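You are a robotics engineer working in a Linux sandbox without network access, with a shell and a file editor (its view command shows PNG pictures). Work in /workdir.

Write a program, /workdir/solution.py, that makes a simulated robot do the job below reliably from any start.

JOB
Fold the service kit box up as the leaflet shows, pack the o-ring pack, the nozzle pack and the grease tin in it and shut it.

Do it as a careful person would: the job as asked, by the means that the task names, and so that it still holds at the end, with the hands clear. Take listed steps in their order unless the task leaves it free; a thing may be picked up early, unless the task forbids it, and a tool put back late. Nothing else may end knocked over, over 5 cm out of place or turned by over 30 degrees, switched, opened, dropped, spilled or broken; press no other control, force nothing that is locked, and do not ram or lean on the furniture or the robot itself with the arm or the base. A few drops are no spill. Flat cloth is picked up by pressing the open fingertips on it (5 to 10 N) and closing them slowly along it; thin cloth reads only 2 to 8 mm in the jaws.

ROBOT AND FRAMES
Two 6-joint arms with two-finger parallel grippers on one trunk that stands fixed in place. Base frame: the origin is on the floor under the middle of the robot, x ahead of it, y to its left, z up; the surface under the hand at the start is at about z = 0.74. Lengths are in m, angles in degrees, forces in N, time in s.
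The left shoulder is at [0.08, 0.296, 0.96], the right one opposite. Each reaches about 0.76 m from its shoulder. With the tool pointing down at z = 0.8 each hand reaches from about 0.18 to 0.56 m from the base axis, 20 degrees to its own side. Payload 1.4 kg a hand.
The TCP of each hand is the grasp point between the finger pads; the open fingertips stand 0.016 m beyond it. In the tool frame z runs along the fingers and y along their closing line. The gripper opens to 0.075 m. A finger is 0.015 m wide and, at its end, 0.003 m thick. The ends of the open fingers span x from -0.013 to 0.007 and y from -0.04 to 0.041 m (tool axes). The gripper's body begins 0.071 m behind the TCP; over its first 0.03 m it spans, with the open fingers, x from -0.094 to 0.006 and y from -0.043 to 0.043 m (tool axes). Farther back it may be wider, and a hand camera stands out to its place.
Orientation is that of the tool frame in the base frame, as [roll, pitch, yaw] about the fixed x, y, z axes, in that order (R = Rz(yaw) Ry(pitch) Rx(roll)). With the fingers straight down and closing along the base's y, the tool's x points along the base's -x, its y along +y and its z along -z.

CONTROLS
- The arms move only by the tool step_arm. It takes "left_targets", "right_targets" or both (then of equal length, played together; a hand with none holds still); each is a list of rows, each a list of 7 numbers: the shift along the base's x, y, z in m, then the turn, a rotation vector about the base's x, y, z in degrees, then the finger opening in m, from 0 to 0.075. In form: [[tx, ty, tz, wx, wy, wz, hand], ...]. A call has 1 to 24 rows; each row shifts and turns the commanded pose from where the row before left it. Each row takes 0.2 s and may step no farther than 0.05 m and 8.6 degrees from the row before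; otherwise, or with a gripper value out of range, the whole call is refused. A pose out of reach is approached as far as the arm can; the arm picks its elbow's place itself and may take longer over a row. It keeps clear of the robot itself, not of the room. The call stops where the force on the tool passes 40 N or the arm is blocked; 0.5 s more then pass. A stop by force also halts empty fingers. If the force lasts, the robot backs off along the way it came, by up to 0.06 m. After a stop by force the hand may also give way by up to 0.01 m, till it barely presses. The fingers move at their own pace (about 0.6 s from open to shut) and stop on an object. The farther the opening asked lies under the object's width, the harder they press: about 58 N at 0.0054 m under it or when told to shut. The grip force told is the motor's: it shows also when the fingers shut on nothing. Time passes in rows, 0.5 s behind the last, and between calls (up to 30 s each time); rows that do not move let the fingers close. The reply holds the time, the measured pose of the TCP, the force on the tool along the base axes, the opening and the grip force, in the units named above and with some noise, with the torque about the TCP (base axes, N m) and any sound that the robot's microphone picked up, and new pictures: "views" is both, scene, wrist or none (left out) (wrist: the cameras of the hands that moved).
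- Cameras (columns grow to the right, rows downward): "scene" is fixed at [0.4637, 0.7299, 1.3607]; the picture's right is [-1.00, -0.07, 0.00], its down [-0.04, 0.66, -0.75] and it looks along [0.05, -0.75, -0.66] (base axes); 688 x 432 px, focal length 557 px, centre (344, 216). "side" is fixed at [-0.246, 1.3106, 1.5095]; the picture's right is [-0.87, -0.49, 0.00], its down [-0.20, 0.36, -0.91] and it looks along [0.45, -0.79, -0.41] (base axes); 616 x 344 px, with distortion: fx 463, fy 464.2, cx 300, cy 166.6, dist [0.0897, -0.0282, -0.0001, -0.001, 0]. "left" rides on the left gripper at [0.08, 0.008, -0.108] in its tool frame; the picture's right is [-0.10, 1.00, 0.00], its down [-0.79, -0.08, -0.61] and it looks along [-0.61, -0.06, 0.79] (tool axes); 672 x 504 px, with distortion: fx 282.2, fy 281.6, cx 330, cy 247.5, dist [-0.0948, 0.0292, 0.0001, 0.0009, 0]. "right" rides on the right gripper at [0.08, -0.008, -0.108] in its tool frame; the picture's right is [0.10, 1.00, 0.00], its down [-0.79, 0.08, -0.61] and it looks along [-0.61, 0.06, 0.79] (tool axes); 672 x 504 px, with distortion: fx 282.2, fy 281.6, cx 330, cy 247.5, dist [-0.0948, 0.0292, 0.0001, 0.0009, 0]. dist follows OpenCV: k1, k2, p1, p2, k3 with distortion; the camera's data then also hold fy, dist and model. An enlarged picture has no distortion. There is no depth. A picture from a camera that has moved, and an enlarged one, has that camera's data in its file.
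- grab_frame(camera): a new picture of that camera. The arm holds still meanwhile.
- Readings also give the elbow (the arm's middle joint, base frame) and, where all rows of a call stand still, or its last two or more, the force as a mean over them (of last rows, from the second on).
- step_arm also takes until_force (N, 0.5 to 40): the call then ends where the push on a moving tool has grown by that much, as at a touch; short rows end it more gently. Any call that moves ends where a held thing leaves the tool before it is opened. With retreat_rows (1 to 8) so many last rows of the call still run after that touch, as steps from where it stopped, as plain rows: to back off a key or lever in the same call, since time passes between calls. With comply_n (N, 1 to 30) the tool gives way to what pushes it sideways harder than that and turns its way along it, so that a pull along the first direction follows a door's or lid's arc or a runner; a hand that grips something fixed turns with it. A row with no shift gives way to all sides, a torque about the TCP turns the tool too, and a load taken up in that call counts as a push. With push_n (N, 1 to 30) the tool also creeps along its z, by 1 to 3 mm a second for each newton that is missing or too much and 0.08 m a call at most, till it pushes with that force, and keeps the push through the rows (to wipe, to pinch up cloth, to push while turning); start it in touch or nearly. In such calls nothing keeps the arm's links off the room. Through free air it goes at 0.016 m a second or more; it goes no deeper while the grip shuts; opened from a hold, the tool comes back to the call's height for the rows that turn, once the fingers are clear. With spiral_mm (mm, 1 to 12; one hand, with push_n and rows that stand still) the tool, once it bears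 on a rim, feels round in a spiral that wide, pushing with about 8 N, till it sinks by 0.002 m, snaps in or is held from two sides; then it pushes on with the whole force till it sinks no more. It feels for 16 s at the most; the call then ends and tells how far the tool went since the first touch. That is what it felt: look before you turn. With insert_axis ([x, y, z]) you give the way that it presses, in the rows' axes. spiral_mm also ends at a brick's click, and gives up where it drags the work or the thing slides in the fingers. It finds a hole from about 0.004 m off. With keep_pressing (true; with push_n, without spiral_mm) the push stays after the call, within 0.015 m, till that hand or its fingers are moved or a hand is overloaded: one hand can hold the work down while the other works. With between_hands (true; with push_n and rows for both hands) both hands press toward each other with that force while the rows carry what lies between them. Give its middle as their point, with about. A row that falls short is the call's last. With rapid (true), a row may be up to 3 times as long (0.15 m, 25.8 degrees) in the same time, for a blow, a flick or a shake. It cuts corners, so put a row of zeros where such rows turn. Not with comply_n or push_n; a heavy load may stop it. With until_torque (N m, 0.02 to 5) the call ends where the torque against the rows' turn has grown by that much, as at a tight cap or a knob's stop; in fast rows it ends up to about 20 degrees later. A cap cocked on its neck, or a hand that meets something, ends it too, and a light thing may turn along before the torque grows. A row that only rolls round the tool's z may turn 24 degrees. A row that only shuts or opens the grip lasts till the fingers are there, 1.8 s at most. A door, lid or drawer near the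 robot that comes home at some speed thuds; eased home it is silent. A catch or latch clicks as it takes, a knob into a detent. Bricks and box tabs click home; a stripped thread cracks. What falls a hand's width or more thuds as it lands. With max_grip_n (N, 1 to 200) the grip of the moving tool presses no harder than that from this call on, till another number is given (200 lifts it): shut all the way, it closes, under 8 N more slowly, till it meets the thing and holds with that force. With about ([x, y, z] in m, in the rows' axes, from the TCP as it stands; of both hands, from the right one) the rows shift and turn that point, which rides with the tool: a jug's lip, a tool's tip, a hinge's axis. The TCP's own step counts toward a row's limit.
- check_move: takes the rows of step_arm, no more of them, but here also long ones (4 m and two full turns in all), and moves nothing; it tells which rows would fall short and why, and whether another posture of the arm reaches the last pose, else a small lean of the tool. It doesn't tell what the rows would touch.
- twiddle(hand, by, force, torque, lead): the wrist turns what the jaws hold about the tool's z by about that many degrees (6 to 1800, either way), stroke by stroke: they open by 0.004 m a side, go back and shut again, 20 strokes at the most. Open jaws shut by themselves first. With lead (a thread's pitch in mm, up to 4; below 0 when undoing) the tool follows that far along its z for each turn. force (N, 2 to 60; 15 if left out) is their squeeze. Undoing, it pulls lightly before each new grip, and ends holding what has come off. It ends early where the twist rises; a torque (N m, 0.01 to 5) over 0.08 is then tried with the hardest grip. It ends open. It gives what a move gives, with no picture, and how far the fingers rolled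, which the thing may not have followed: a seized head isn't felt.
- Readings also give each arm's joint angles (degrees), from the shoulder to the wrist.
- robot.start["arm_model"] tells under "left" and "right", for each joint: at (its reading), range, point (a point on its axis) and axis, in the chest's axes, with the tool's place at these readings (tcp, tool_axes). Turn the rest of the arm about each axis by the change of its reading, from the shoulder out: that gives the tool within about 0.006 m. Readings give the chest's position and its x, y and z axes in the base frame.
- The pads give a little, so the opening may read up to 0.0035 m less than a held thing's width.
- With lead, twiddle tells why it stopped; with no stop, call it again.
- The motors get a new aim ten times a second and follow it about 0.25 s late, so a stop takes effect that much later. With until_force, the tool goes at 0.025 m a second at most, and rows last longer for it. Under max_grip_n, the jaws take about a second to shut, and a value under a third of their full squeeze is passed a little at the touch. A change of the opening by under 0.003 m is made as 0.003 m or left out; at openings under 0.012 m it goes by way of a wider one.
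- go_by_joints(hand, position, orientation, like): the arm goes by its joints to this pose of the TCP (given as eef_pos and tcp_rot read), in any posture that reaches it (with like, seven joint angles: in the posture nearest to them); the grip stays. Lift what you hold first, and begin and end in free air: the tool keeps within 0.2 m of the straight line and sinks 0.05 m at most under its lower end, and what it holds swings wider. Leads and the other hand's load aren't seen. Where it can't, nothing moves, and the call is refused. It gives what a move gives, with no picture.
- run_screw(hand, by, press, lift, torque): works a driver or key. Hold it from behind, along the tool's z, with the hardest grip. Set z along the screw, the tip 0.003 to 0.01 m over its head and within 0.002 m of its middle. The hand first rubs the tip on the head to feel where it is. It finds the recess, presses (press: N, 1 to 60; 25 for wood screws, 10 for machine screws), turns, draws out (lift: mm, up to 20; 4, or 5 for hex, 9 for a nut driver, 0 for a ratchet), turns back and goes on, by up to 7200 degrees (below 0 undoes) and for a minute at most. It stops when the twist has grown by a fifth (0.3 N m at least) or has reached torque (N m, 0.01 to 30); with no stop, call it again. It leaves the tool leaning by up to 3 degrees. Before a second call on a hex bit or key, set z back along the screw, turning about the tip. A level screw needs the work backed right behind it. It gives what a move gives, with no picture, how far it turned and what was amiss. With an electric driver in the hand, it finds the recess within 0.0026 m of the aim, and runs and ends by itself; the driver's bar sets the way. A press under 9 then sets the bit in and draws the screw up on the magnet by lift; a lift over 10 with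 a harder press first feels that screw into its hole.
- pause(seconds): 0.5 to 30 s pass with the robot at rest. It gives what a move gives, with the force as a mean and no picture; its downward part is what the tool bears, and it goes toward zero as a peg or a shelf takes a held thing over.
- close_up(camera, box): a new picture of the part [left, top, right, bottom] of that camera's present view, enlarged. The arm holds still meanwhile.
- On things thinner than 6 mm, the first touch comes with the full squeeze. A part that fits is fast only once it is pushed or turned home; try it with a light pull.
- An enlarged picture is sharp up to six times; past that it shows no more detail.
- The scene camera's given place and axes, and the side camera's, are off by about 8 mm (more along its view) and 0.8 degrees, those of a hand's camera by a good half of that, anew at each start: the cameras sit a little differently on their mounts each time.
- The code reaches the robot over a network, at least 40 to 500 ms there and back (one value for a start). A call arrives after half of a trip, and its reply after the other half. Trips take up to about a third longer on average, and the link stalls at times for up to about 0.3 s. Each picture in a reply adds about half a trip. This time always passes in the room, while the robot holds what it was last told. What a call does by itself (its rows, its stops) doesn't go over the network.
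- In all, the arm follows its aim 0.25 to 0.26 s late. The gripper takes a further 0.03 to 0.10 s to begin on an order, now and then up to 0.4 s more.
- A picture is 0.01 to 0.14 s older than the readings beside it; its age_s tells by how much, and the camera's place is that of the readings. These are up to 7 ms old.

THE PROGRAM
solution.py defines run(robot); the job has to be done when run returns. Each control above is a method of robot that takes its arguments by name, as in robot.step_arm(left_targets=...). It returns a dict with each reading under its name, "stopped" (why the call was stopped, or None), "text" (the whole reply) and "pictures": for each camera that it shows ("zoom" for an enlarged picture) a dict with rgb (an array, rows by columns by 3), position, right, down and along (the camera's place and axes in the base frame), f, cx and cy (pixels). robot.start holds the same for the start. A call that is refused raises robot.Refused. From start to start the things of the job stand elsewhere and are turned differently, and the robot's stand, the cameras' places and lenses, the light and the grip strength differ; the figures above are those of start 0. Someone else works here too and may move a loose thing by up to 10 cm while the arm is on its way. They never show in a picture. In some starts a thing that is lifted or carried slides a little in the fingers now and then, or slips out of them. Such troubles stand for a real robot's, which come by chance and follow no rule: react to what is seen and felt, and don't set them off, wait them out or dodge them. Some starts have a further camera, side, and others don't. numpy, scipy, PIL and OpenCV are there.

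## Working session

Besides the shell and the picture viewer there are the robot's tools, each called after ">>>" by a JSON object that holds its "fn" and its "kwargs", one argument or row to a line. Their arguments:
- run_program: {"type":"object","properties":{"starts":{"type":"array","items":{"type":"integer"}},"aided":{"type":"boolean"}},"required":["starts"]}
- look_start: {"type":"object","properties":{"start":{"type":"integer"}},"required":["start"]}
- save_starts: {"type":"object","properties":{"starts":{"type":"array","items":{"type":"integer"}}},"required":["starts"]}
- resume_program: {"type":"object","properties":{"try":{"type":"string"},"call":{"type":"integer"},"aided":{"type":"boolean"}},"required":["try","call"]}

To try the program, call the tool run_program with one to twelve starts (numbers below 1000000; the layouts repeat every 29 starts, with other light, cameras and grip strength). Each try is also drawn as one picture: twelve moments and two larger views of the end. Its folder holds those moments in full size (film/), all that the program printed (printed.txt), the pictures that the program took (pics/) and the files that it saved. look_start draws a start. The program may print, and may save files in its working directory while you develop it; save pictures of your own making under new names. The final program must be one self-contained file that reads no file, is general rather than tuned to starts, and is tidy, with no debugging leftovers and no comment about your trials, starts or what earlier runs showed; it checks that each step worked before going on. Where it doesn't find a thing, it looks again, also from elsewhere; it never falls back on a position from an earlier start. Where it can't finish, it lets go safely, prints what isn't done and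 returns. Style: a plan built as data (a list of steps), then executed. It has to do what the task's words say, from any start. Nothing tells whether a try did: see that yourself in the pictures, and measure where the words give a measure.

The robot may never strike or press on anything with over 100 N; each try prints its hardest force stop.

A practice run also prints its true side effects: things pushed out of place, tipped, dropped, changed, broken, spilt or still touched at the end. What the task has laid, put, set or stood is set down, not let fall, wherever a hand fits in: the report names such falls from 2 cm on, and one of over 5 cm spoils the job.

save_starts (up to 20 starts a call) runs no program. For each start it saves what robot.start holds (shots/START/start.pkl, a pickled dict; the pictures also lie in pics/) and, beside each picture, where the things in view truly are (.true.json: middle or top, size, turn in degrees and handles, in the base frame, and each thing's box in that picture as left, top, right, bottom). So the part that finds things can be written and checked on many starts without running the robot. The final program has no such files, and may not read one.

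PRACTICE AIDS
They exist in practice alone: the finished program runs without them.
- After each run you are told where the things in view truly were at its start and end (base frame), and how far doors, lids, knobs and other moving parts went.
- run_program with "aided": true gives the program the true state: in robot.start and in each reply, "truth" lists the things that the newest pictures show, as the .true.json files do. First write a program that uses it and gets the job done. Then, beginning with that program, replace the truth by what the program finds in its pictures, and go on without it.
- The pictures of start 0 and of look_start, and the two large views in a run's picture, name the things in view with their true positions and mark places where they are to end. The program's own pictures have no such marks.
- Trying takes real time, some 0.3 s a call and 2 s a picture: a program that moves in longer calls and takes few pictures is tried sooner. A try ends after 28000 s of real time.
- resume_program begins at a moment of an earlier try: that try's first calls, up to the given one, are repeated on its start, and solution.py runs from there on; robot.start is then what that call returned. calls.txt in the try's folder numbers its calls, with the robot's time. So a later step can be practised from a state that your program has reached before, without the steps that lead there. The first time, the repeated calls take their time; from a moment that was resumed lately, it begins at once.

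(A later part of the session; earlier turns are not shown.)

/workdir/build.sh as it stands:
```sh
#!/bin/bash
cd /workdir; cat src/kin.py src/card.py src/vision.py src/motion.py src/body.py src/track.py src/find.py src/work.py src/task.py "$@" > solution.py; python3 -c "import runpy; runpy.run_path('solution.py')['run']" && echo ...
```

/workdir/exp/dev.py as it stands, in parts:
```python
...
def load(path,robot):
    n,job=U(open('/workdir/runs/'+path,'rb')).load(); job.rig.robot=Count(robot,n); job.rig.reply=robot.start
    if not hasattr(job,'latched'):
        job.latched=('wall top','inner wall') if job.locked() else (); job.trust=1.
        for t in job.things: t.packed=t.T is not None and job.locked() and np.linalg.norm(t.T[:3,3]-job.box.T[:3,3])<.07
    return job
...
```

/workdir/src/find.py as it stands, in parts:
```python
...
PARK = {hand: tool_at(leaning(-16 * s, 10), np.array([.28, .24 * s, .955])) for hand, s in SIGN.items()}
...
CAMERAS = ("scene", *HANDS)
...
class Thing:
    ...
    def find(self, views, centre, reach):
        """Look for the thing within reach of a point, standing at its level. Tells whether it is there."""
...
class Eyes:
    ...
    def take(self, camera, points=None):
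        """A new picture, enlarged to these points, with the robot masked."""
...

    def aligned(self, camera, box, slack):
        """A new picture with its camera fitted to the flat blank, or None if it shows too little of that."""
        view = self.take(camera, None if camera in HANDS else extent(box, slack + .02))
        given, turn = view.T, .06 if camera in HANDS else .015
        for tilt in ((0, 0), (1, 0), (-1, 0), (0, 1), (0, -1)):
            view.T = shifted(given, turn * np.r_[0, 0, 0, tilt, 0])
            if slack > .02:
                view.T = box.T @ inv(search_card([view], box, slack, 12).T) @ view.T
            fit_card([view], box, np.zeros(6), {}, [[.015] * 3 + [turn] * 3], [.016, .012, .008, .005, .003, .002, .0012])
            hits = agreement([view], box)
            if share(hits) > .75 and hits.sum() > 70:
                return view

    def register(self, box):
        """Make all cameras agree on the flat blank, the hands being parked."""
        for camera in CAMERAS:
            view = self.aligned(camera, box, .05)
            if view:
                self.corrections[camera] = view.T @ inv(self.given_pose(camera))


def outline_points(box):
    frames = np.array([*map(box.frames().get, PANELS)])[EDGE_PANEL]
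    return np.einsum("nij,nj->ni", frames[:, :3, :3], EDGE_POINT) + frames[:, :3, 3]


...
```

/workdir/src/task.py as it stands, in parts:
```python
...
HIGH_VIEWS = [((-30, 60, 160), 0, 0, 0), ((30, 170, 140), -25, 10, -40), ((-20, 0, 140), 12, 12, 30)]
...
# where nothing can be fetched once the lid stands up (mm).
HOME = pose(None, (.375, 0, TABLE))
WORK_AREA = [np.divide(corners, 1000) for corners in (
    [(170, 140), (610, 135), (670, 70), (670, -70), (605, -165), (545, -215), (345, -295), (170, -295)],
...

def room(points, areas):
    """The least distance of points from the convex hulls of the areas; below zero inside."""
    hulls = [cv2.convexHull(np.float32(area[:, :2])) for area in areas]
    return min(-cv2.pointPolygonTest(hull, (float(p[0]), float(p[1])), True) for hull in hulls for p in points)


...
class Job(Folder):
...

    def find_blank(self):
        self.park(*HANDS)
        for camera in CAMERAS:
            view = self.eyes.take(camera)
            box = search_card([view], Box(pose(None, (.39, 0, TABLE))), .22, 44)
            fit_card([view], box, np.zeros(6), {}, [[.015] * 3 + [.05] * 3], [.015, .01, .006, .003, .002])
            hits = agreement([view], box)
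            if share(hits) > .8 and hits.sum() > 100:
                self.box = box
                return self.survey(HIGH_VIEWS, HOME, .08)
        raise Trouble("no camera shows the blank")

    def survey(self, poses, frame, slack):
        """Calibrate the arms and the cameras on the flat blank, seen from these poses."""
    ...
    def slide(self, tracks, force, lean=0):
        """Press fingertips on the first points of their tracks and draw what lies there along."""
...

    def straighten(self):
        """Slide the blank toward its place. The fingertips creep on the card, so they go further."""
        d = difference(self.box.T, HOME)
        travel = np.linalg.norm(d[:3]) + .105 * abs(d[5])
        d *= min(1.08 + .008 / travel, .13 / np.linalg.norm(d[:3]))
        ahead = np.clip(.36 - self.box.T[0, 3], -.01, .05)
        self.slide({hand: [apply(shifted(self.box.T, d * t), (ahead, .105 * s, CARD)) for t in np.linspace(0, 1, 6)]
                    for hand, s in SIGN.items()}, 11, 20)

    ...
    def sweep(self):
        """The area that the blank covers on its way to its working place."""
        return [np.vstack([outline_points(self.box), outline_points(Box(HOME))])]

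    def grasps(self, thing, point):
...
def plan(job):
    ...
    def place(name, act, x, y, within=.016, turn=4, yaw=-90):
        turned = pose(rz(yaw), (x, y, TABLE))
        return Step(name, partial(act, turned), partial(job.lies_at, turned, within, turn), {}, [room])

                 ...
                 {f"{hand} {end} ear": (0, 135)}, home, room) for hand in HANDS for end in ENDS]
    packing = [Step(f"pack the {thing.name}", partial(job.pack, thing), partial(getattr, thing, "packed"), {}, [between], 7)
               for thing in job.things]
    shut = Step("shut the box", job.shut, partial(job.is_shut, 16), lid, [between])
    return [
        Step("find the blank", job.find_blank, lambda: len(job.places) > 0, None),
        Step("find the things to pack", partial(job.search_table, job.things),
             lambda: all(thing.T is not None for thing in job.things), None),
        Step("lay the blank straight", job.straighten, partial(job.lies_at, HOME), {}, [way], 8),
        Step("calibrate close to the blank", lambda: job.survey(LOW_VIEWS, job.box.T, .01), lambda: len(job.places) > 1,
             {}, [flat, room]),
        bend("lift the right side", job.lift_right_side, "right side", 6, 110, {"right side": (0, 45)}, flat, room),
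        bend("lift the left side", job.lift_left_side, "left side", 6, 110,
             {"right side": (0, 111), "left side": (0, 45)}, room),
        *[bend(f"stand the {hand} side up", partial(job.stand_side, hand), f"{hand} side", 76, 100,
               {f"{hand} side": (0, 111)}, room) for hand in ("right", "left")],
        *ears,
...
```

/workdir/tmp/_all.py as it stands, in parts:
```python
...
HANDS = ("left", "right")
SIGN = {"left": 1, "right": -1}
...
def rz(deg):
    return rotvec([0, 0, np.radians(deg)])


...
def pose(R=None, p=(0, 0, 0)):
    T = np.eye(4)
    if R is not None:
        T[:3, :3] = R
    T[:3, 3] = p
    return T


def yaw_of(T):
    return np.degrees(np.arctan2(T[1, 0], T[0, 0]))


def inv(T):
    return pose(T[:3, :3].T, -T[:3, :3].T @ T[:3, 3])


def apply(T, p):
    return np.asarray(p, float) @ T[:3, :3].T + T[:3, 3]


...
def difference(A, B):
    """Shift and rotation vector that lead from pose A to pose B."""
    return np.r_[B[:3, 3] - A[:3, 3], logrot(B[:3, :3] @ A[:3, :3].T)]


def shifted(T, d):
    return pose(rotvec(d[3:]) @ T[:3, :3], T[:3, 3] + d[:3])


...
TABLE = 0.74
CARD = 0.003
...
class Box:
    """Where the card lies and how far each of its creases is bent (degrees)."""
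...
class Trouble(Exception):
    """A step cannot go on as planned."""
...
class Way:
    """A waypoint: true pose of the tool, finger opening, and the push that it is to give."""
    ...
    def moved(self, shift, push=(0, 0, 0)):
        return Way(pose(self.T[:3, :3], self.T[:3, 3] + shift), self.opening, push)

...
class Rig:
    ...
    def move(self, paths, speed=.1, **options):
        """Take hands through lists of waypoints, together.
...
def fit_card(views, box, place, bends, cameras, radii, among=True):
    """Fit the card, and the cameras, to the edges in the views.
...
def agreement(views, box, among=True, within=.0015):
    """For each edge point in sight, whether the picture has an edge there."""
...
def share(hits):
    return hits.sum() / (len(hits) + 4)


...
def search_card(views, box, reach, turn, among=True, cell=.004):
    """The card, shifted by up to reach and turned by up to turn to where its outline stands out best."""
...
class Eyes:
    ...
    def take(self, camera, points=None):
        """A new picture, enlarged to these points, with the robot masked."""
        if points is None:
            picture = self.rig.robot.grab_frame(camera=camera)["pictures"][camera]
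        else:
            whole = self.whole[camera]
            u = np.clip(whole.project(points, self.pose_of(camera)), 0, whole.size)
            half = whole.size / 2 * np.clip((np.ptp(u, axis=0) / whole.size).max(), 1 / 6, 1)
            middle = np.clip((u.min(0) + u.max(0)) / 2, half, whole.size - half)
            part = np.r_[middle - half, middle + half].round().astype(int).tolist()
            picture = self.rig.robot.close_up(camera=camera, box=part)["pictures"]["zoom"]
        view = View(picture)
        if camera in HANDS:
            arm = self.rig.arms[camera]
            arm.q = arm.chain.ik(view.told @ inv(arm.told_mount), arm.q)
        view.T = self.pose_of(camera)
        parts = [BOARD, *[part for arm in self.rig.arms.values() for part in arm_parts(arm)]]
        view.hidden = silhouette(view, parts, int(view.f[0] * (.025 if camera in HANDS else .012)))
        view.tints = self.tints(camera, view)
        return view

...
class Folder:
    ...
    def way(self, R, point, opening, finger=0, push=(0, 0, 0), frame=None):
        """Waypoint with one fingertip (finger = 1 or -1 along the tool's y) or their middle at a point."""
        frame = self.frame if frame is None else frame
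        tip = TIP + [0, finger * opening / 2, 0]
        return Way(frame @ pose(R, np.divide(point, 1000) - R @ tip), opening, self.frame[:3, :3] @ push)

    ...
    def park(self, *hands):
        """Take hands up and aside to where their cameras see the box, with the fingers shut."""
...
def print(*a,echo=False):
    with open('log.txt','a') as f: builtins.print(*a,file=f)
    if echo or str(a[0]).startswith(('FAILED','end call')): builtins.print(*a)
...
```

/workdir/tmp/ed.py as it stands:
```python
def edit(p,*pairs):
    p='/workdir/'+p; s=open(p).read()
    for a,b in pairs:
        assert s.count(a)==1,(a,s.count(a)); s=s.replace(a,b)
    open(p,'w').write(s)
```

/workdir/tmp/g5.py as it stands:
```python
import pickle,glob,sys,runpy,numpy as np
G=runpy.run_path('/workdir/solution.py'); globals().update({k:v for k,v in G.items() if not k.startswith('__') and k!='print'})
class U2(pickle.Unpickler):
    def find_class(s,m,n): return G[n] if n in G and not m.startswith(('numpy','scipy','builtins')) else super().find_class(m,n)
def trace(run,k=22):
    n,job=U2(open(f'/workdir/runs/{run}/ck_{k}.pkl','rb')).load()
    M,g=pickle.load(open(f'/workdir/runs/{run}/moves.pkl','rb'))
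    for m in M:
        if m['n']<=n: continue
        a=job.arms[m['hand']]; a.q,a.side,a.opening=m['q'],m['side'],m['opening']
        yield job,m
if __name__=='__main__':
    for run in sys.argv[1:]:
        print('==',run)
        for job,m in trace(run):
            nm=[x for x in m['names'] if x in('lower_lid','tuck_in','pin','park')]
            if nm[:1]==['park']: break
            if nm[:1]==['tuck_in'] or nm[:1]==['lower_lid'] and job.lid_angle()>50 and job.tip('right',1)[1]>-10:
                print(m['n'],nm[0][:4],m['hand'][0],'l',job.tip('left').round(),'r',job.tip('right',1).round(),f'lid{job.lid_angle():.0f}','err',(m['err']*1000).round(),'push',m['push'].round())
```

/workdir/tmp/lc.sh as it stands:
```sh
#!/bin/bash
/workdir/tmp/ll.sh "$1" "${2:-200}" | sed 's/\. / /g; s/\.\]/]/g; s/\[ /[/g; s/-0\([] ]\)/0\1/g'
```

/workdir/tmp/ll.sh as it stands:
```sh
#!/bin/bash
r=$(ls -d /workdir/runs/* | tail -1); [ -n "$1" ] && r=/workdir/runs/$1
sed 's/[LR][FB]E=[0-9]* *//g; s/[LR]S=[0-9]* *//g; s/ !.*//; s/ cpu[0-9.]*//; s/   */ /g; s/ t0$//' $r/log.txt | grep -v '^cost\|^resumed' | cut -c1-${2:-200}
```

View /workdir/runs/108_start22/film.png

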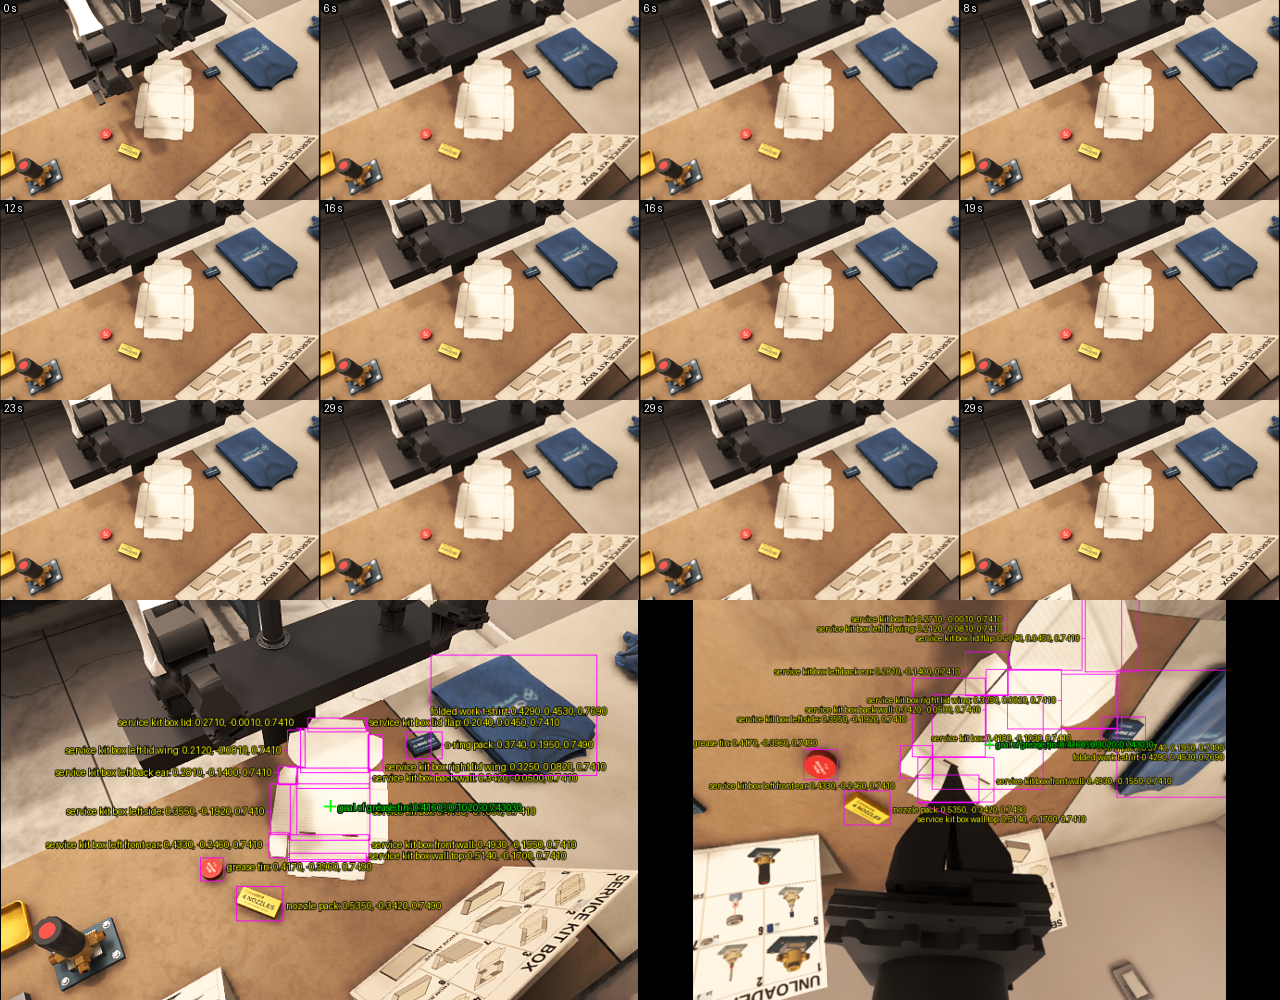

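```bash
cd /workdir/tmp; python3 g5.py 095_start30 095_start34 2>&1 | cut -c1-150; for s in 23 24 28; do echo == $s; awk '{print $1,$2,$4}' ../runs/108_start$s/calls.txt | tail -330 | awk '{c[$3]++; if($3!=p){printf "%s@%s(%s) ", $3,$1,$2}; p=$3}' | sed 's/step_arm/s/g;s/close_up/c/g' | tail -c 700; echo; done
```

```text
== 095_start30
766 lowe r l [-1. 60. 46.] r [-1.  3. 92.] lid59 err [-0.  9.  3.] push [-0.  2. -2.]
767 lowe r l [-1. 60. 46.] r [ 1. -3. 90.] lid58 err [1. 3. 1.] push [ 0.  1. -2.]
768 lowe r l [-1. 60. 46.] r [ 1. -3. 90.] lid58 err [1. 2. 2.] push [ 0.  0. -2.]
769 lowe r l [-1. 60. 46.] r [-1. -5. 88.] lid58 err [-1. -0.  3.] push [ -0.   4. -15.]
770 tuck l l [  1.  63. 109.] r [-1. -5. 88.] lid58 err [ 1.  0. -1.] push [0. 0. 0.]
771 tuck l l [  2.  60. 100.] r [-1. -5. 88.] lid58 err [2. 1. 0.] push [ 0. -1. -1.]
772 tuck l l [ 2. 56. 95.] r [-1. -5. 88.] lid58 err [ 2.  1. -0.] push [-0. -3. -1.]
773 tuck l l [-2. 50. 91.] r [-1. -5. 88.] lid58 err [-2. -0. -2.] push [-0. -4. -2.]
774 tuck l l [-2. 50. 92.] r [-1. -5. 88.] lid58 err [-2. -1. -1.] push [-0. -4. -1.]
775 tuck l l [-0. 50. 93.] r [-1. -5. 88.] lid58 err [-0. -0.  1.] push [-0. -3. -1.]
776 tuck l l [-1. 54. 73.] r [-1. -5. 88.] lid58 err [-1.  0. -3.] push [ 0. -4. -2.]
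776 tuck r l [-1. 54. 73.] r [ 1.  0. 81.] lid65 err [1. 1. 3.] push [ -0.   4. -15.]
777 tuck l l [-1. 53. 74.] r [ 1.  0. 81.] lid65 err [-1. -0. -3.] push [ 0. -4. -2.]
778 tuck l l [-1. 54. 74.] r [ 1.  0. 81.] lid65 err [-1.  0. -3.] push [ 0. -4. -1.]
779 tuck l l [-0. 54. 75.] r [ 1.  0. 81.] lid65 err [-0.  0. -2.] push [-0. -3.  0.]
780 tuck l l [-1. 54. 65.] r [ 1.  0. 81.] lid65 err [-1. -1. -2.] push [ 0. -5. -1.]
780 tuck r l [-1. 54. 65.] r [ 1.  3. 77.] lid69 err [0. 2. 3.] push [ -0.   4. -15.]
781 tuck l l [-0. 54. 67.] r [ 1.  3. 77.] lid69 err [-0. -1. -0.] push [ 0. -5. -1.]
782 tuck l l [-0. 54. 58.] r [ 1.  3. 77.] lid69 err [-0. -2. -0.] push [ 0. -5. -1.]
782 tuck r l [-0. 54. 58.] r [ 1.  6. 72.] lid73 err [1. 2. 3.] push [ -0.   4. -15.]
783 tuck l l [-0. 54. 58.] r [ 1.  6. 72.] lid73 err [-0. -2. -0.] push [ 0. -5. -1.]
784 tuck l l [-0. 55. 58.] r [ 1.  6. 72.] lid73 err [ 0. -1. -0.] push [ 0. -4. -0.]
785 tuck l l [ 0. 57. 51.] r [ 1.  6. 72.] lid73 err [ 0.  0. -3.] push [ 0. -5. -1.]
785 tuck r l [ 0. 57. 51.] r [ 1.  7. 67.] lid77 err [1. 3. 3.] push [ -0.   4. -15.]
786 tuck l l [-0. 57. 51.] r [ 1.  7. 67.] lid77 err [-0. -0. -3.] push [ 0. -5. -1.]
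787 tuck l l [ 0. 57. 51.] r [ 1.  7. 67.] lid77 err [ 0.  0. -3.] push [-0. -4.  0.]
788 tuck l l [ 0. 57. 52.] r [ 1.  7. 67.] lid77 err [ 0.  0. -3.] push [-0. -3.  1.]
789 tuck r l [ 0. 57. 52.] r [ 1. 10. 59.] lid83 err [1. 4. 3.] push [ -0.   4. -15.]
790 tuck l l [ 1. 85. 73.] r [ 1. 10. 59.] lid83 err [ 2. -5.  4.] push [ 0. -3. -1.]
791 tuck r l [ 1. 85. 73.] r [ 2. 12. 45.] lid92 err [ 1.  5. -4.] push [ -0.   2. -10.]
792 tuck r l [ 1. 85. 73.] r [ 2. 13. 64.] lid80 err [-0.  1.  0.] push [0. 0. 0.]
== 095_start34
752 lowe r l [-2. 59. 46.] r [ 1.  0. 90.] lid59 err [1. 6. 1.] push [-0.  2. -2.]
753 lowe r l [-2. 59. 46.] r [ 1. -1. 90.] lid59 err [2. 4. 2.] push [-0.  1. -1.]
754 lowe r l [-2. 59. 46.] r [ 1. -5. 89.] lid58 err [1. 1. 1.] push [-0.  0. -1.]
755 lowe r l [-2. 59. 46.] r [-3. -7. 84.] lid60 err [-3. -3. -1.] push [ -0.   4. -15.]
756 tuck l l [ -0.  65. 104.] r [-3. -7. 84.] lid60 err [-0. -0. -2.] push [0. 0. 0.]
757 tuck l l [-0. 61. 95.] r [-3. -7. 84.] lid60 err [-0. -1.  0.] push [ 0. -1. -1.]
758 tuck l l [-0. 56. 91.] r [-3. -7. 84.] lid60 err [-0. -1. -0.] push [ 0. -2. -1.]
759 tuck l l [-1. 52. 88.] r [-3. -7. 84.] lid60 err [-1. -0. -1.] push [ 0. -3. -2.]
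760 tuck l l [-3. 52. 73.] r [-3. -7. 84.] lid60 err [-3. -1. -3.] push [ 0. -4. -2.]
760 tuck r l [-3. 52. 73.] r [-2. -2. 77.] lid67 err [-2. -2. -1.] push [ -0.   4. -15.]
761 tuck l l [-3. 53. 73.] r [-2. -2. 77.] lid67 err [-3. -1. -3.] push [ 0. -4. -2.]
762 tuck l l [ 1. 52. 76.] r [-2. -2. 77.] lid67 err [ 1. -1. -0.] push [ 0. -3. -0.]
763 tuck l l [ 0. 53. 67.] r [-2. -2. 77.] lid67 err [ 0. -3. -0.] push [ 0. -4. -1.]
763 tuck r l [ 0. 53. 67.] r [-2.  0. 73.] lid71 err [-2. -2. -1.] push [ -0.   4. -15.]
764 tuck l l [-0. 53. 66.] r [-2.  0. 73.] lid71 err [-0. -2. -1.] push [ 0. -4. -1.]
765 tuck l l [-0. 54. 66.] r [-2.  0. 73.] lid71 err [-0. -2. -1.] push [-0. -3. -0.]
766 tuck l l [-1. 55. 56.] r [-2.  0. 73.] lid71 err [-1. -2. -2.] push [ 0. -5. -1.]
766 tuck r l [-1. 55. 56.] r [-1.  2. 68.] lid75 err [-1. -2. -1.] push [ -0.   4. -15.]
767 tuck l l [-1. 55. 56.] r [-1.  2. 68.] lid75 err [-1. -1. -2.] push [ 0. -5. -1.]
768 tuck l l [-0. 56. 56.] r [-1.  2. 68.] lid75 err [-0. -1. -2.] push [-0. -4.  0.]
769 tuck l l [-0. 56. 56.] r [-1.  2. 68.] lid75 err [-0. -1. -2.] push [-0. -3.  1.]
770 tuck l l [-1. 55. 50.] r [-1.  2. 68.] lid75 err [-1. -2. -4.] push [ 0. -5. -1.]
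770 tuck r l [-1. 55. 50.] r [-1.  4. 63.] lid79 err [-1. -1. -0.] push [ -0.   4. -15.]
771 tuck l l [-1. 55. 50.] r [-1.  4. 63.] lid79 err [-1. -2. -4.] push [ 0. -5. -1.]
772 tuck l l [-1. 56. 52.] r [-1.  4. 63.] lid79 err [-1. -1. -2.] push [-0. -3.  1.]
773 tuck l l [-1. 57. 52.] r [-1.  4. 63.] lid79 err [-1.  0. -2.] push [-0. -2.  1.]
774 tuck r l [-1. 57. 52.] r [-1.  4. 54.] lid86 err [-2. -3. -2.] push [ -0.   4. -15.]
775 tuck l l [ 1. 82. 74.] r [-1.  4. 54.] lid86 err [ 1. -8.  4.] push [ 0. -3. -1.]
776 tuck r l [ 1. 82. 74.] r [-1.  8. 43.] lid94 err [-1.  1. -5.] push [ -0.   2. -10.]
777 tuck r l [ 1. 82. 74.] r [-2.  7. 60.] lid81 err [-1. -1. -2.] push [0. 0. 0.]
== 23
pause@577(1236.6) s@578(1239.7) c@584(1248.8) s@587(1254.0) c@597(1270.5) s@600(1274.8) grab_frame@606(1280.6) s@607(1282.3) grab_frame@624(1307.6) s@625(1311.3) c@626(1311.5) s@629(1315.8) grab_frame@632(1319.8) s@633(1321.5) grab_frame@650(1349.0) s@651(1352.9) c@652(1353.1) s@655(1356.9) grab_frame@657(1359.5) s@658(1361.2) grab_frame@671(1384.0) s@672(1387.9) c@673(1388.3) s@676(1392.5) c@726(1470.7) s@732(1506.3) c@734(1508.5) s@737(1542.4) c@778(1608.7) s@781(1614.9) c@801(1651.0) s@804(1659.2) c@816(1677.7) s@819(1681.9) c@841(1721.8) s@844(1729.7) c@856(1748.6) s@859(1752.8) c@880(1789.0) s@886(1837.2) c@888(1839.4) s@891(1873.1) c@903(1892.0) s@906(1895.2) 
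== 24
(978.0) c@489(978.0) s@492(982.3) c@501(995.5) s@504(998.6) pause@520(1041.0) s@521(1044.6) c@527(1055.2) s@530(1059.7) c@539(1073.9) s@542(1077.4) pause@555(1117.3) s@556(1120.9) c@562(1131.7) s@565(1136.5) c@575(1151.1) s@578(1154.4) pause@589(1182.7) s@590(1185.7) c@596(1193.9) s@599(1198.5) c@611(1215.2) s@614(1219.0) grab_frame@619(1223.3) s@620(1224.8) grab_frame@637(1248.3) s@638(1251.8) c@639(1252.0) s@642(1255.8) grab_frame@648(1262.5) s@649(1264.0) grab_frame@670(1293.3) s@671(1297.1) c@672(1297.1) s@675(1300.5) grab_frame@677(1302.8) s@678(1304.3) grab_frame@691(1324.8) s@692(1328.7) c@693(1328.8) s@696(1332.2) c@744(1403.5) s@750(1415.7) c@751(1415.7) s@754(1427.3) c@795(1486.0) 
== 28
s@615(1271.6) pause@626(1300.1) s@627(1303.2) c@633(1311.9) s@636(1316.9) c@646(1333.2) s@649(1337.5) grab_frame@652(1339.9) s@653(1341.6) grab_frame@666(1360.8) s@667(1364.3) c@668(1364.5) s@671(1368.5) grab_frame@676(1374.5) s@677(1377.2) grab_frame@694(1403.8) s@695(1407.5) c@696(1407.7) s@699(1411.6) grab_frame@702(1415.2) s@703(1417.0) grab_frame@717(1439.8) s@718(1443.7) c@719(1443.9) s@722(1447.9) c@772(1523.3) s@775(1529.2) c@793(1562.6) s@799(1584.7) c@800(1584.9) s@803(1597.9) c@814(1614.9) s@817(1619.0) c@858(1687.3) s@861(1693.6) c@900(1756.5) s@903(1762.6) c@941(1825.8) s@944(1830.6) 
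```

>>> {"fn": "save_starts", "kwargs": {
  "starts": [22,27,51,56,23,26,28]
}}

```text
shots/22: start.pkl, pics/000_scene.true.json, pics/000_right.true.json, pics/000_left.true.json, pics/000_side.true.json
shots/27: start.pkl, pics/000_scene.true.json, pics/000_right.true.json, pics/000_left.true.json, pics/000_side.true.json
shots/51: start.pkl, pics/000_scene.true.json, pics/000_right.true.json, pics/000_left.true.json, pics/000_side.true.json
shots/56: start.pkl, pics/000_scene.true.json, pics/000_right.true.json, pics/000_left.true.json, pics/000_side.true.json
shots/23: start.pkl, pics/000_scene.true.json, pics/000_right.true.json, pics/000_left.true.json, pics/000_side.true.json
shots/26: start.pkl, pics/000_scene.true.json, pics/000_right.true.json, pics/000_left.true.json, pics/000_side.true.json
shots/28: start.pkl, pics/000_scene.true.json, pics/000_right.true.json, pics/000_left.true.json, pics/000_side.true.json
```

```bash
cd /workdir/tmp; cat > m1.py <<'EOF'
import cv2,glob,numpy as np,re
rows=[]
for s,k in ((23,(7,8)),(24,(3,)),(28,(6,7))):
    fs=sorted(glob.glob(f'../runs/108_start{s}/pics/*_zoom.png'),key=lambda f:int(re.search(r'(\d+)_zoom',f).group(1)))
    ns=[int(re.search(r'(\d+)_zoom',f).group(1)) for f in fs]
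    print(s,ns[-42:])
EOF
python3 m1.py
```

```text
23 [711, 712, 713, 733, 734, 735, 787, 788, 789, 790, 791, 792, 796, 797, 798, 841, 842, 843, 864, 865, 866, 880, 881, 882, 905, 906, 907, 920, 921, 922, 945, 946, 947, 948, 949, 950, 953, 954, 955, 969, 970, 971]
24 [555, 556, 557, 583, 584, 585, 595, 596, 597, 619, 620, 621, 632, 633, 634, 654, 655, 656, 669, 670, 671, 698, 699, 700, 731, 732, 733, 753, 754, 755, 805, 806, 807, 808, 809, 810, 812, 813, 814, 857, 858, 859]
28 [668, 669, 670, 693, 694, 695, 706, 707, 708, 728, 729, 730, 757, 758, 759, 780, 781, 782, 834, 835, 836, 856, 857, 858, 859, 860, 861, 863, 864, 865, 878, 879, 880, 922, 923, 924, 965, 966, 967, 1007, 1008, 1009]
```

```bash
cd /workdir/tmp; cat > m1.py <<'EOF'
import cv2,numpy as np
rows=[]
for s,n in ((23,787),(24,805),(28,780),(28,834)):
    rows.append(np.hstack([cv2.resize(cv2.imread(f'../runs/108_start{s}/pics/{n+i}_zoom.png'),(480,330)) for i in range(3)]))
cv2.imwrite('m1.png',np.vstack(rows))
EOF
python3 m1.py
```

```text
(no output)
```

View /workdir/tmp/m1.png

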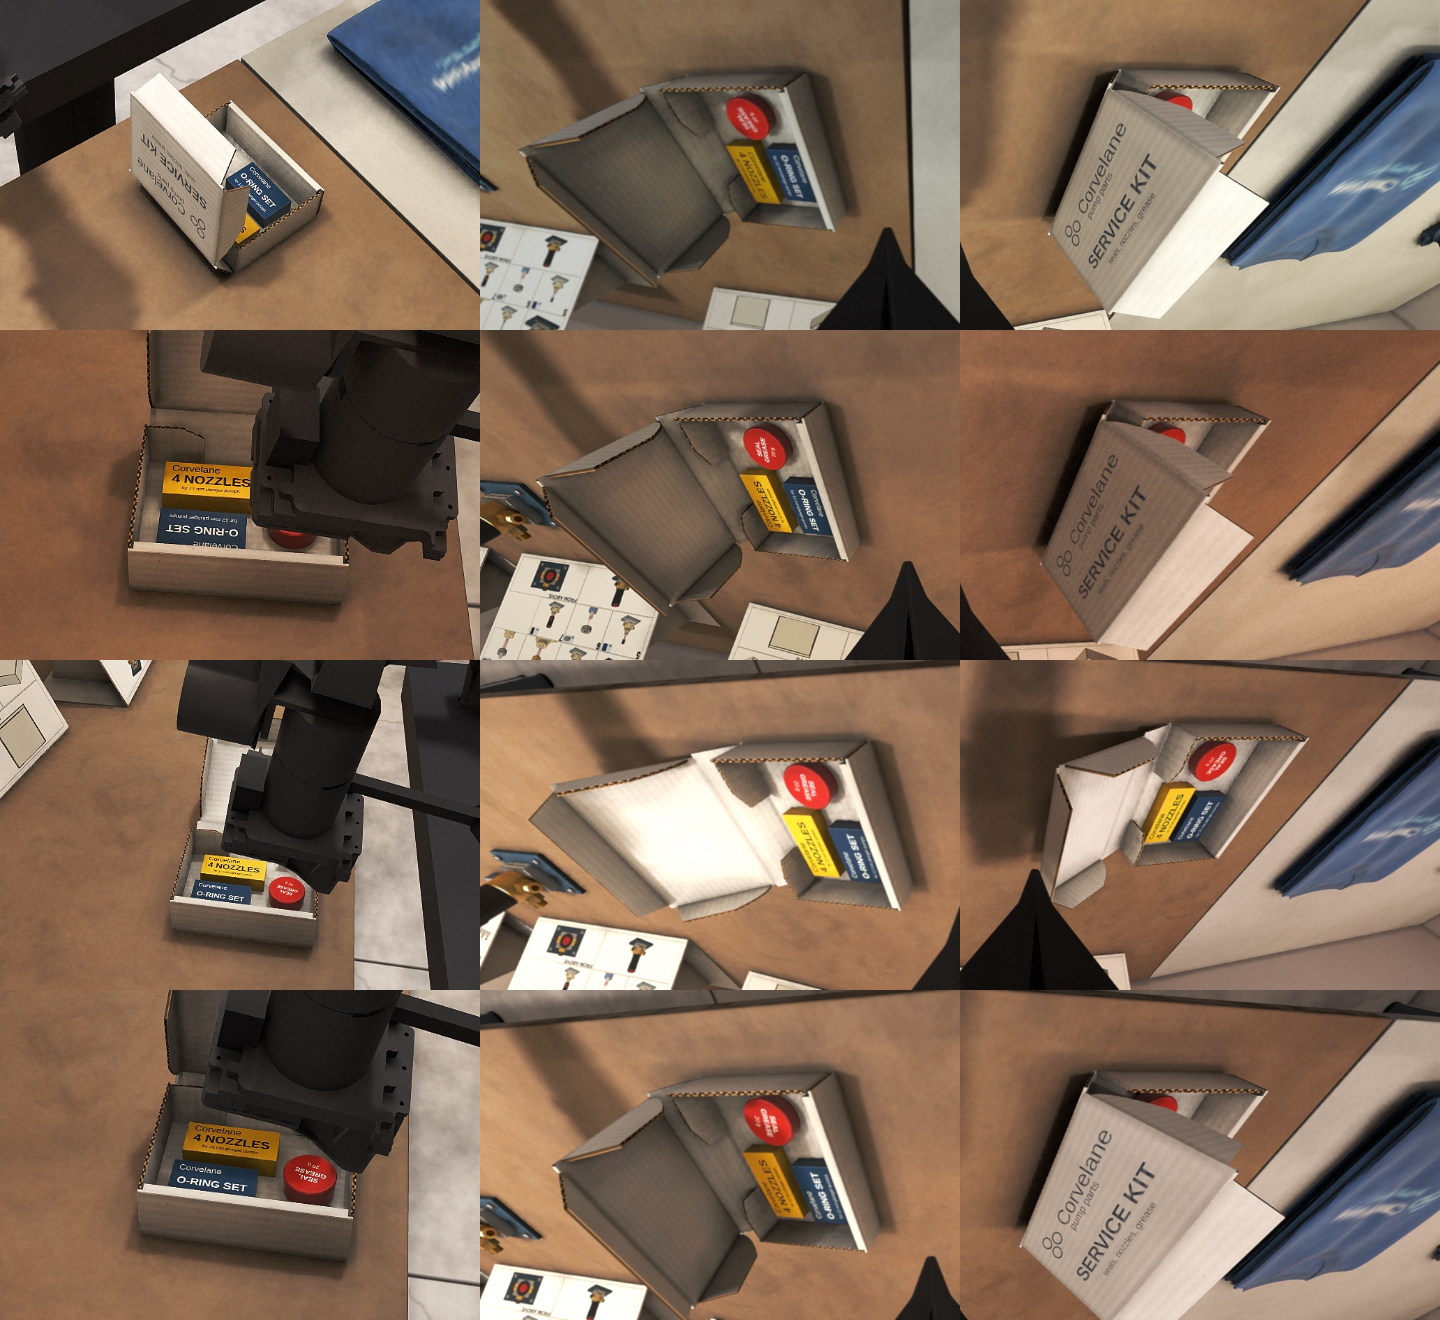

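```bash
cd /workdir; for r in 096 097 098 099 100 101 102; do echo == $r; tmp/lc.sh ${r}_start39 150 | cut -c1-120 | tail -22; done; cd tmp; python3 g5.py 095_start39 2>&1 | cut -c1-110 | head -34
```

```text
== 096
806 l[-4 60 46] r[-1 -23 106] BW=91 L=39 T=58 RW=88 b[-6 -11 1] -2
808 l[-4 60 46] r[-2 -7 102] BW=91 L=50 T=58 LW=88 RW=88 b[-6 -11 1] -2
810 l[-4 60 46] r[0 -10 103] BW=90 L=47 T=58 LW=88 RW=88 b[-6 -11 1] -2
812 l[-4 60 46] r[0 -14 98] BW=90 L=49 T=58 RW=88 b[-6 -11 1] -2
814 l[-4 60 46] r[0 2 91] BW=91 L=59 T=58 RW=88 b[-6 -11 1] -2
816 l[-4 60 46] r[1 0 90] BW=90 L=59 T=58 RW=88 b[-6 -11 1] -2
818 l[-4 60 46] r[1 -6 89] BW=90 L=57 T=58 RW=88 b[-6 -11 1] -2
820 l[-4 60 46] r[-1 -8 86] BW=91 L=58 T=58 RW=88 b[-7 -11 1] -2
822 l[-3 64 110] r[-1 -7 87] BW=91 L=57 T=58 LW=88 RW=88 b[-7 -10 1] -2
824 l[-3 60 100] r[-1 -7 87] BW=91 L=58 T=73 LW=88 RW=88 b[-6 -9 1] -1
830 l[-3 56 95] r[0 -6 87] BW=91 L=58 T=91 LW=88 RW=88 b[-6 -9 1] -2
836 l[8 51 91] r[0 -6 87] BW=91 L=56 T=105 LW=88 RW=88 b[-5 -8 1] -2
838 l[6 51 92] r[0 -6 87] BW=91 L=56 T=106 LW=88 RW=88 b[-5 -8 1] -2
840 l[0 50 91] r[0 -5 87] BW=91 L=56 T=107 LW=88 RW=88 b[-5 -8 1] -2
842 l[-3 52 75] r[1 -1 80] BW=91 L=64 T=113 RW=88 b[-5 -8 1] -2
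850 l[-2 54 66] r[1 2 75] BW=91 L=68 T=116 RW=88 b[-5 -7 1] -2
858 l[-1 55 59] r[2 4 71] BW=91 L=71 T=117 RW=88 b[-5 -6 1] -2
864 l[-1 56 52] r[2 6 66] BW=91 L=75 T=115 RW=88 b[-5 -6 1] -2
872 l[-1 59 51] r[2 9 58] BW=91 L=81 T=123 RW=88 b[-5 -5 1] -2
874 l[1 83 74] r[2 10 57] BW=91 L=82 T=96 RW=88 b[-5 -5 1] -2
876 l[1 83 74] r[2 12 44] BW=91 L=92 T=88 RW=88 b[-5 -5 1] -2
878 l[2 83 75] r[1 14 65] BW=87 L=92 T=87 RW=88 b[-5 -5 1] -2
== 097
[22] shut the box call 778 real0
798 [-2 64 111] [-1 -7 88] [0 0 0]
799 [-1 60 100] [-1 -6 88] [0 -1 -1]
800 [-2 56 96] [-1 -6 88] [0 -3 -1]
801 [1 50 92] [-1 -6 88] [0 -4 -2]
802 [0 49 93] [-1 -6 88] [0 -4 -2]
803 [-4 53 74] [0 -1 81] [0 -5 -2]
804 [-4 53 74] [0 -1 81] [0 -5 -2]
805 [-3 54 75] [1 -1 81] [0 -4 -1]
806 [-2 54 75] [1 -1 81] [1 -4 -1]
808 l[-2 54 66] r[1 2 76] BW=91 L=67 T=111 b[-6 -8 1] -2
820 l[-2 55 58] r[1 4 71] BW=91 L=71 T=113 b[-6 -8 1] -1
830 l[-2 57 52] r[1 7 67] BW=91 L=75 T=112 b[-5 -7 1] -1
838 l[-1 60 51] r[1 9 59] BW=91 L=81 T=116 b[-5 -7 1] -1
840 l[0 84 74] r[1 10 58] BW=91 L=82 T=96 b[-5 -7 1] -1
842 l[0 84 74] r[1 12 44] BW=91 L=92 T=88 b[-5 -6 1] -1
844 l[1 84 74] r[0 13 63] BW=87 L=93 T=87 b[-5 -6 1] -1
== 098
779 l[3 55 76] r[0 0 78] BW=87 L=79 T=64 b[-6 -9 1] -1
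 lid flap [1 64 61]
 lid [0 -9 60]
782 l[-10 38 84] r[-1 2 78] BW=91 L=80 T=61 b[-6 -9 1] -1
 lid [0 -5 56]
 lid flap [0 69 53]
785 l[-11 36 84] r[0 3 78] BW=91 L=80 T=61 b[-6 -9 1] -1
 lid [0 -5 56]
 lid flap [0 69 53]
788 l[-13 33 84] r[-1 3 78] BW=91 L=80 T=61 b[-6 -8 1] -1
 lid [0 -6 56]
 lid flap [0 68 53]
== 099
779 l[-3 61 98] r[-1 -4 88] BW=91 L=61 T=64 b[-6 -9 1] -1
 lid flap [1 58 96]
 lid [0 -13 76]
== 100
779 l[2 53 89] r[-1 -4 87] BW=90 L=65 T=92 b[-6 -9 1] -1
 lid flap [1 55 81]
 lid [0 -10 72]
== 101
779 l[-3 62 110] r[-1 -5 88] BW=91 L=59 T=58 b[-6 -10 1] -1
 lid flap [0 58 101]
 lid [-1 -13 78]
== 102
[22] shut the box call 778 real0
801 l[-5 72 106] r[-1 -7 87] BW=91 L=57 T=58 b[-6 -10 1] -1
803 l[-4 52 86] r[-1 -7 87] BW=91 L=57 T=104 b[-6 -9 1] -1
807 l[-1 51 88] r[-1 -7 87] BW=91 L=57 T=105 b[-6 -9 1] -1
809 l[-4 54 74] r[0 -2 79] BW=91 L=64 T=108 b[-6 -9 1] -1
811 l[-2 53 72] r[0 -2 79] BW=91 L=64 T=110 b[-6 -9 1] -1
815 l[-2 54 65] r[1 0 75] BW=91 L=68 T=112 b[-6 -8 1] -1
821 l[-1 54 58] r[1 3 70] BW=91 L=72 T=114 b[-6 -8 1] -1
827 l[-1 56 53] r[1 5 66] BW=91 L=75 T=114 b[-6 -7 1] -1
833 l[-1 59 51] r[1 8 58] BW=91 L=82 T=114 b[-6 -7 1] -1
835 l[-1 84 74] r[1 8 57] BW=91 L=83 T=96 b[-6 -7 1] -1
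837 l[-1 84 74] r[1 10 45] BW=91 L=92 T=88 b[-6 -7 1] -1
839 l[-1 84 75] r[-1 11 63] BW=87 L=93 T=87 b[-6 -6 1] -1
== 095_start39
795 lowe r l [-1. 60. 46.] r [ 0.  2. 90.] lid60 err [1. 8. 1.] push [-0.  2. -2.]
796 lowe r l [-1. 60. 46.] r [ 1. -2. 91.] lid58 err [1. 4. 3.] push [-0.  1. -1.]
797 lowe r l [-1. 60. 46.] r [ 1. -5. 92.] lid56 err [1. 1. 4.] push [-0.  0. -1.]
798 lowe r l [-1. 60. 46.] r [-1. -5. 89.] lid58 err [-1. -1.  3.] push [ -0.   4. -15.]
799 tuck l l [ -3.  63. 112.] r [-1. -5. 89.] lid58 err [-3. -0. -1.] push [0. 0. 0.]
800 tuck l l [ -4.  60. 101.] r [-1. -5. 89.] lid58 err [-4.  0.  0.] push [ 0. -1. -1.]
801 tuck l l [-3. 60. 99.] r [-1. -5. 89.] lid58 err [-3.  1. -2.] push [ 1. -2. -1.]
802 tuck l l [ -1.  59. 100.] r [-1. -5. 89.] lid58 err [-1. -0. -0.] push [ 1. -2. -1.]
803 tuck l l [-0. 56. 99.] r [-1. -5. 89.] lid58 err [-0.  0.  2.] push [ 1. -3. -2.]
804 tuck l l [-0. 56. 96.] r [-1. -5. 89.] lid58 err [-0.  1. -1.] push [ 1. -4. -2.]
805 tuck l l [ 3. 54. 91.] r [-1. -5. 89.] lid58 err [ 3.  4. -3.] push [ 1. -5. -3.]
806 tuck l l [ 5. 54. 91.] r [-1. -5. 89.] lid58 err [ 5.  4. -2.] push [ 1. -6. -2.]
807 tuck l l [ 5. 53. 92.] r [-1. -5. 89.] lid58 err [ 5.  3. -2.] push [ 0. -7. -2.]
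808 tuck l l [ 4. 58. 74.] r [-1. -5. 89.] lid58 err [ 4.  5. -3.] push [ 0. -5. -2.]
808 tuck r l [ 4. 58. 74.] r [ 1.  0. 80.] lid66 err [1. 1. 2.] push [ -0.   4. -15.]
809 tuck l l [ 5. 59. 73.] r [ 1.  0. 80.] lid66 err [ 5.  6. -4.] push [ 0. -5. -2.]
810 tuck l l [ 4. 57. 76.] r [ 1.  0. 80.] lid66 err [ 4.  3. -1.] push [-1. -6. -1.]
811 tuck l l [-11.  39.  82.] r [ 1.  0. 80.] lid66 err [-11. -15.   5.] push [-1. -7. -1.]
812 tuck l l [-4. 47. 70.] r [ 1.  0. 80.] lid66 err [-4. -9.  3.] push [ 0. -5. -1.]
812 tuck r l [-4. 47. 70.] r [ 1.  4. 76.] lid69 err [0. 2. 2.] push [ -0.   4. -15.]
813 tuck l l [-4. 47. 71.] r [ 1.  4. 76.] lid69 err [-4. -8.  4.] push [ 0. -5. -1.]
814 tuck l l [ 2. 52. 69.] r [ 1.  4. 76.] lid69 err [ 2. -4.  2.] push [ 0. -2. -1.]
815 tuck l l [ 0. 54. 67.] r [ 1.  4. 76.] lid69 err [ 0. -2.  1.] push [ 0. -1. -1.]
816 tuck l l [-2. 50. 63.] r [ 1.  4. 76.] lid69 err [-2. -7.  5.] push [ 0. -5. -1.]
816 tuck r l [-2. 50. 63.] r [ 1.  7. 71.] lid73 err [1. 4. 2.] push [ -0.   4. -15.]
817 tuck l l [-1. 50. 63.] r [ 1.  7. 71.] lid73 err [-1. -7.  5.] push [ 0. -5. -1.]
818 tuck l l [-0. 50. 63.] r [ 1.  7. 71.] lid73 err [-0. -6.  5.] push [ 0. -3. -1.]
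819 tuck l l [-0. 52. 61.] r [ 1.  7. 71.] lid73 err [-0. -5.  3.] push [ 0. -1. -1.]
820 tuck l l [-1. 51. 61.] r [ 1.  7. 71.] lid73 err [-1. -7.  7.] push [ 0. -5. -1.]
820 tuck r l [-1. 51. 61.] r [ 1.  9. 66.] lid77 err [1. 5. 3.] push [ -0.   4. -15.]
821 tuck l l [-0. 51. 60.] r [ 1.  9. 66.] lid77 err [-0. -6.  6.] push [ 0. -5. -1.]
822 tuck l l [-0. 51. 59.] r [ 1.  9. 66.] lid77 err [-0. -6.  5.] push [ 0. -4. -2.]
823 tuck l l [-0. 52. 59.] r [ 1.  9. 66.] lid77 err [-0. -5.  5.] push [ 0. -2. -2.]
```

```bash
cd /workdir/tmp; cat > e1.py <<'EOF'
from ed import edit
edit('src/task.py',('''HOME = pose(None, (.375, 0, TABLE))
''','''HOME = pose(None, (.375, 0, TABLE))
'''),('''

def room(points, areas):''','''
# The blank's middle in the box frame, and where that has to be for the blank to be turned round.
MIDDLE = pose(None, (.057, 0, 0))
PIVOT = pose(None, (.42, -.025, TABLE))


def room(points, areas):'''),
('''        for camera in CAMERAS:
            view = self.eyes.take(camera)
            box = search_card([view], Box(pose(None, (.39, 0, TABLE))), .22, 44)
            fit_card([view], box, np.zeros(6), {}, [[.015] * 3 + [.05] * 3], [.015, .01, .006, .003, .002])
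            hits = agreement([view], box)
            if share(hits) > .8 and hits.sum() > 100:
                self.box = box
                return self.survey(HIGH_VIEWS, HOME, .08)
        raise Trouble("no camera shows the blank")
''','''        for shift in (0, .07):
            self.step_aside(shift)
            for camera in CAMERAS:
                self.box = self.eyes.blank_in(camera)
                if self.box:
                    return self.survey(HIGH_VIEWS, HOME, .08)
        raise Trouble("no camera shows the blank")
'''),
('''    def find_blank(self):
        self.park(*HANDS)
''','''    def step_aside(self, shift):
        """Park the hands, and take them that much further out."""
        self.park(*HANDS)
        if shift:
            self.rig.move({hand: [Way(PARK[hand], 0.).moved(shift * np.array([-.3, s, .2]))] for hand, s in SIGN.items()})

    def find_blank(self):
'''),
('''            self.park(*HANDS)
            if shift:
                self.rig.move({hand: [Way(PARK[hand], 0.).moved(shift * np.array([-.3, s, .2]))] for hand, s in SIGN.items()})
            views''','''            self.step_aside(shift)
            views'''),
('''    def straighten(self):
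        """Slide the blank toward its place. The fingertips creep on the card, so they go further."""
''','''    def turning_poses(self):
        """The blank's poses through one stroke of turning about its middle; none if it lies nearly straight."""
        d = difference(self.box.T @ MIDDLE, PIVOT)
        if abs(d[5]) < .7:
            return []
        d[5] = np.clip(d[5], -1.25, 1.25)
        return [shifted(self.box.T @ MIDDLE, d * t) @ inv(MIDDLE) for t in np.linspace(0, 1, 9)]

    def turn_blank(self, poses):
        """Turn the blank under two fingertips, which are level with each other half way."""
        halfway = poses[len(poses) // 2][:3, :3]
        self.slide({hand: [apply(T @ MIDDLE, halfway.T @ (0, .075 * s, CARD)) for T in poses] for hand, s in SIGN.items()}, 11, 20)
        self.box.T = poses[-2]

    def straighten(self):
        """Slide the blank toward its place. The fingertips creep on the card, so they go further."""
        if self.turning_poses():
            return self.turn_blank(self.turning_poses())
'''),
('''        """The area that the blank covers on its way to its working place."""
        return [np.vstack([outline_points(self.box), outline_points(Box(HOME))])]
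''','''        """The areas that the blank covers on its way to its working place."""
        poses = self.turning_poses()
        if poses:
            poses += [PIVOT @ pose(rz(yaw)) @ inv(MIDDLE) for yaw in np.linspace(yaw_of(poses[-1]), 0, 9)]
        outlines = [outline_points(Box(T)) for T in (*(poses or [self.box.T]), HOME)]
        return [np.vstack(pair) for pair in zip(outlines, outlines[1:])]
'''),
('partial(job.lies_at, HOME), {}, [way], 8)','partial(job.lies_at, HOME), {}, [way], 12)'))
edit('src/find.py',('''    def aligned(self, camera''','''    def blank_in(self, camera):
        """The flat blank, turned any way, as a new picture shows it; None if it does not."""
        view = self.take(camera)
        given = view.T
        for yaw in (0, 180, 90, -90):
            view.T = given
            box = search_card([view], Box(pose(rz(yaw), (.44, 0, TABLE)) @ pose(None, (-.05, 0, 0))), .22, 46)
            fit_card([view], box, np.zeros(6), {}, [[.015] * 3 + [.05] * 3], [.015, .01, .006, .003, .002])
            hits = agreement([view], box)
            if share(hits) > .8 and hits.sum() > 100:
                return box

    def aligned(self, camera'''))
EOF
python3 e1.py; cd ..; ./build.sh exp/dev.py; cd tmp; ls ../shots | tr '\n' ' '; python3 - <<'EOF'
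import json
for s in (22,27):
    t=json.load(open(f'/workdir/shots/{s}/pics/000_scene.true.json'))
    t=t if isinstance(t,list) else t.get('things',t)
    print([ (x['name'],x.get('centre'),x.get('size')) for x in t if 'kit box' not in x['name']])
EOF
head -c 600 ../runs/108_start22/calls.txt; ls ../runs/108_start22/pics | head -20; cat ../runs/108_start22/pics/001_scene.json
```

```text
built
0 1 10 11 12 13 14 15 16 17 18 19 2 22 23 26 27 28 3 4 5 51 56 6 7 8 9 [('o-ring pack', [0.374, 0.195, 0.749], [0.075, 0.045, 0.018]), ('nozzle pack', [0.535, -0.342, 0.749], [0.085, 0.036, 0.019]), ('grease tin', [0.417, -0.396, 0.749], [0.047, 0.047, 0.018])]
[('o-ring pack', [0.367, 0.171, 0.749], [0.075, 0.045, 0.018]), ('nozzle pack', [0.536, -0.361, 0.749], [0.085, 0.036, 0.019]), ('grease tin', [0.425, -0.223, 0.749], [0.047, 0.047, 0.018]), ('adjusting knob', [0.455, -0.62, 0.853], [0.051, 0.051, 0.086]), ('scrap dish', [0.335, -0.77, 0.752], [0.14, 0.09, 0.025])]
1 3.4 s step_arm
2 4.4 s go_by_joints
3 5.6 s step_arm
4 6.5 s go_by_joints
5 7.7 s step_arm
6 7.9 s grab_frame
7 8.5 s grab_frame
8 9.2 s grab_frame
9 11.5 s step_arm
10 11.7 s grab_frame
11 12.4 s grab_frame
12 13.0 s grab_frame
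13 15.3 s step_arm
14 15.5 s grab_frame
15 16.1 s grab_frame
16 16.8 s grab_frame
17 19.1 s step_arm
18 19.3 s grab_frame
19 19.9 s grab_frame
20 20.5 s grab_frame
21 22.8 s step_arm
22 23.1 s grab_frame
23 23.6 s grab_frame
24 24.3 s grab_frame
25 26.6 s step_arm
26 28.5 s step_arm
000_left.json
000_left.png
000_right.json
000_right.png
000_scene.json
000_scene.png
000_side.json
000_side.png
007_scene.json
007_scene.png
008_left.json
008_left.png
009_right.json
009_right.png
011_scene.json
011_scene.png
012_left.json
012_left.png
013_right.json
013_right.pngcat: ../runs/108_start22/pics/001_scene.json: No such file or directory
```

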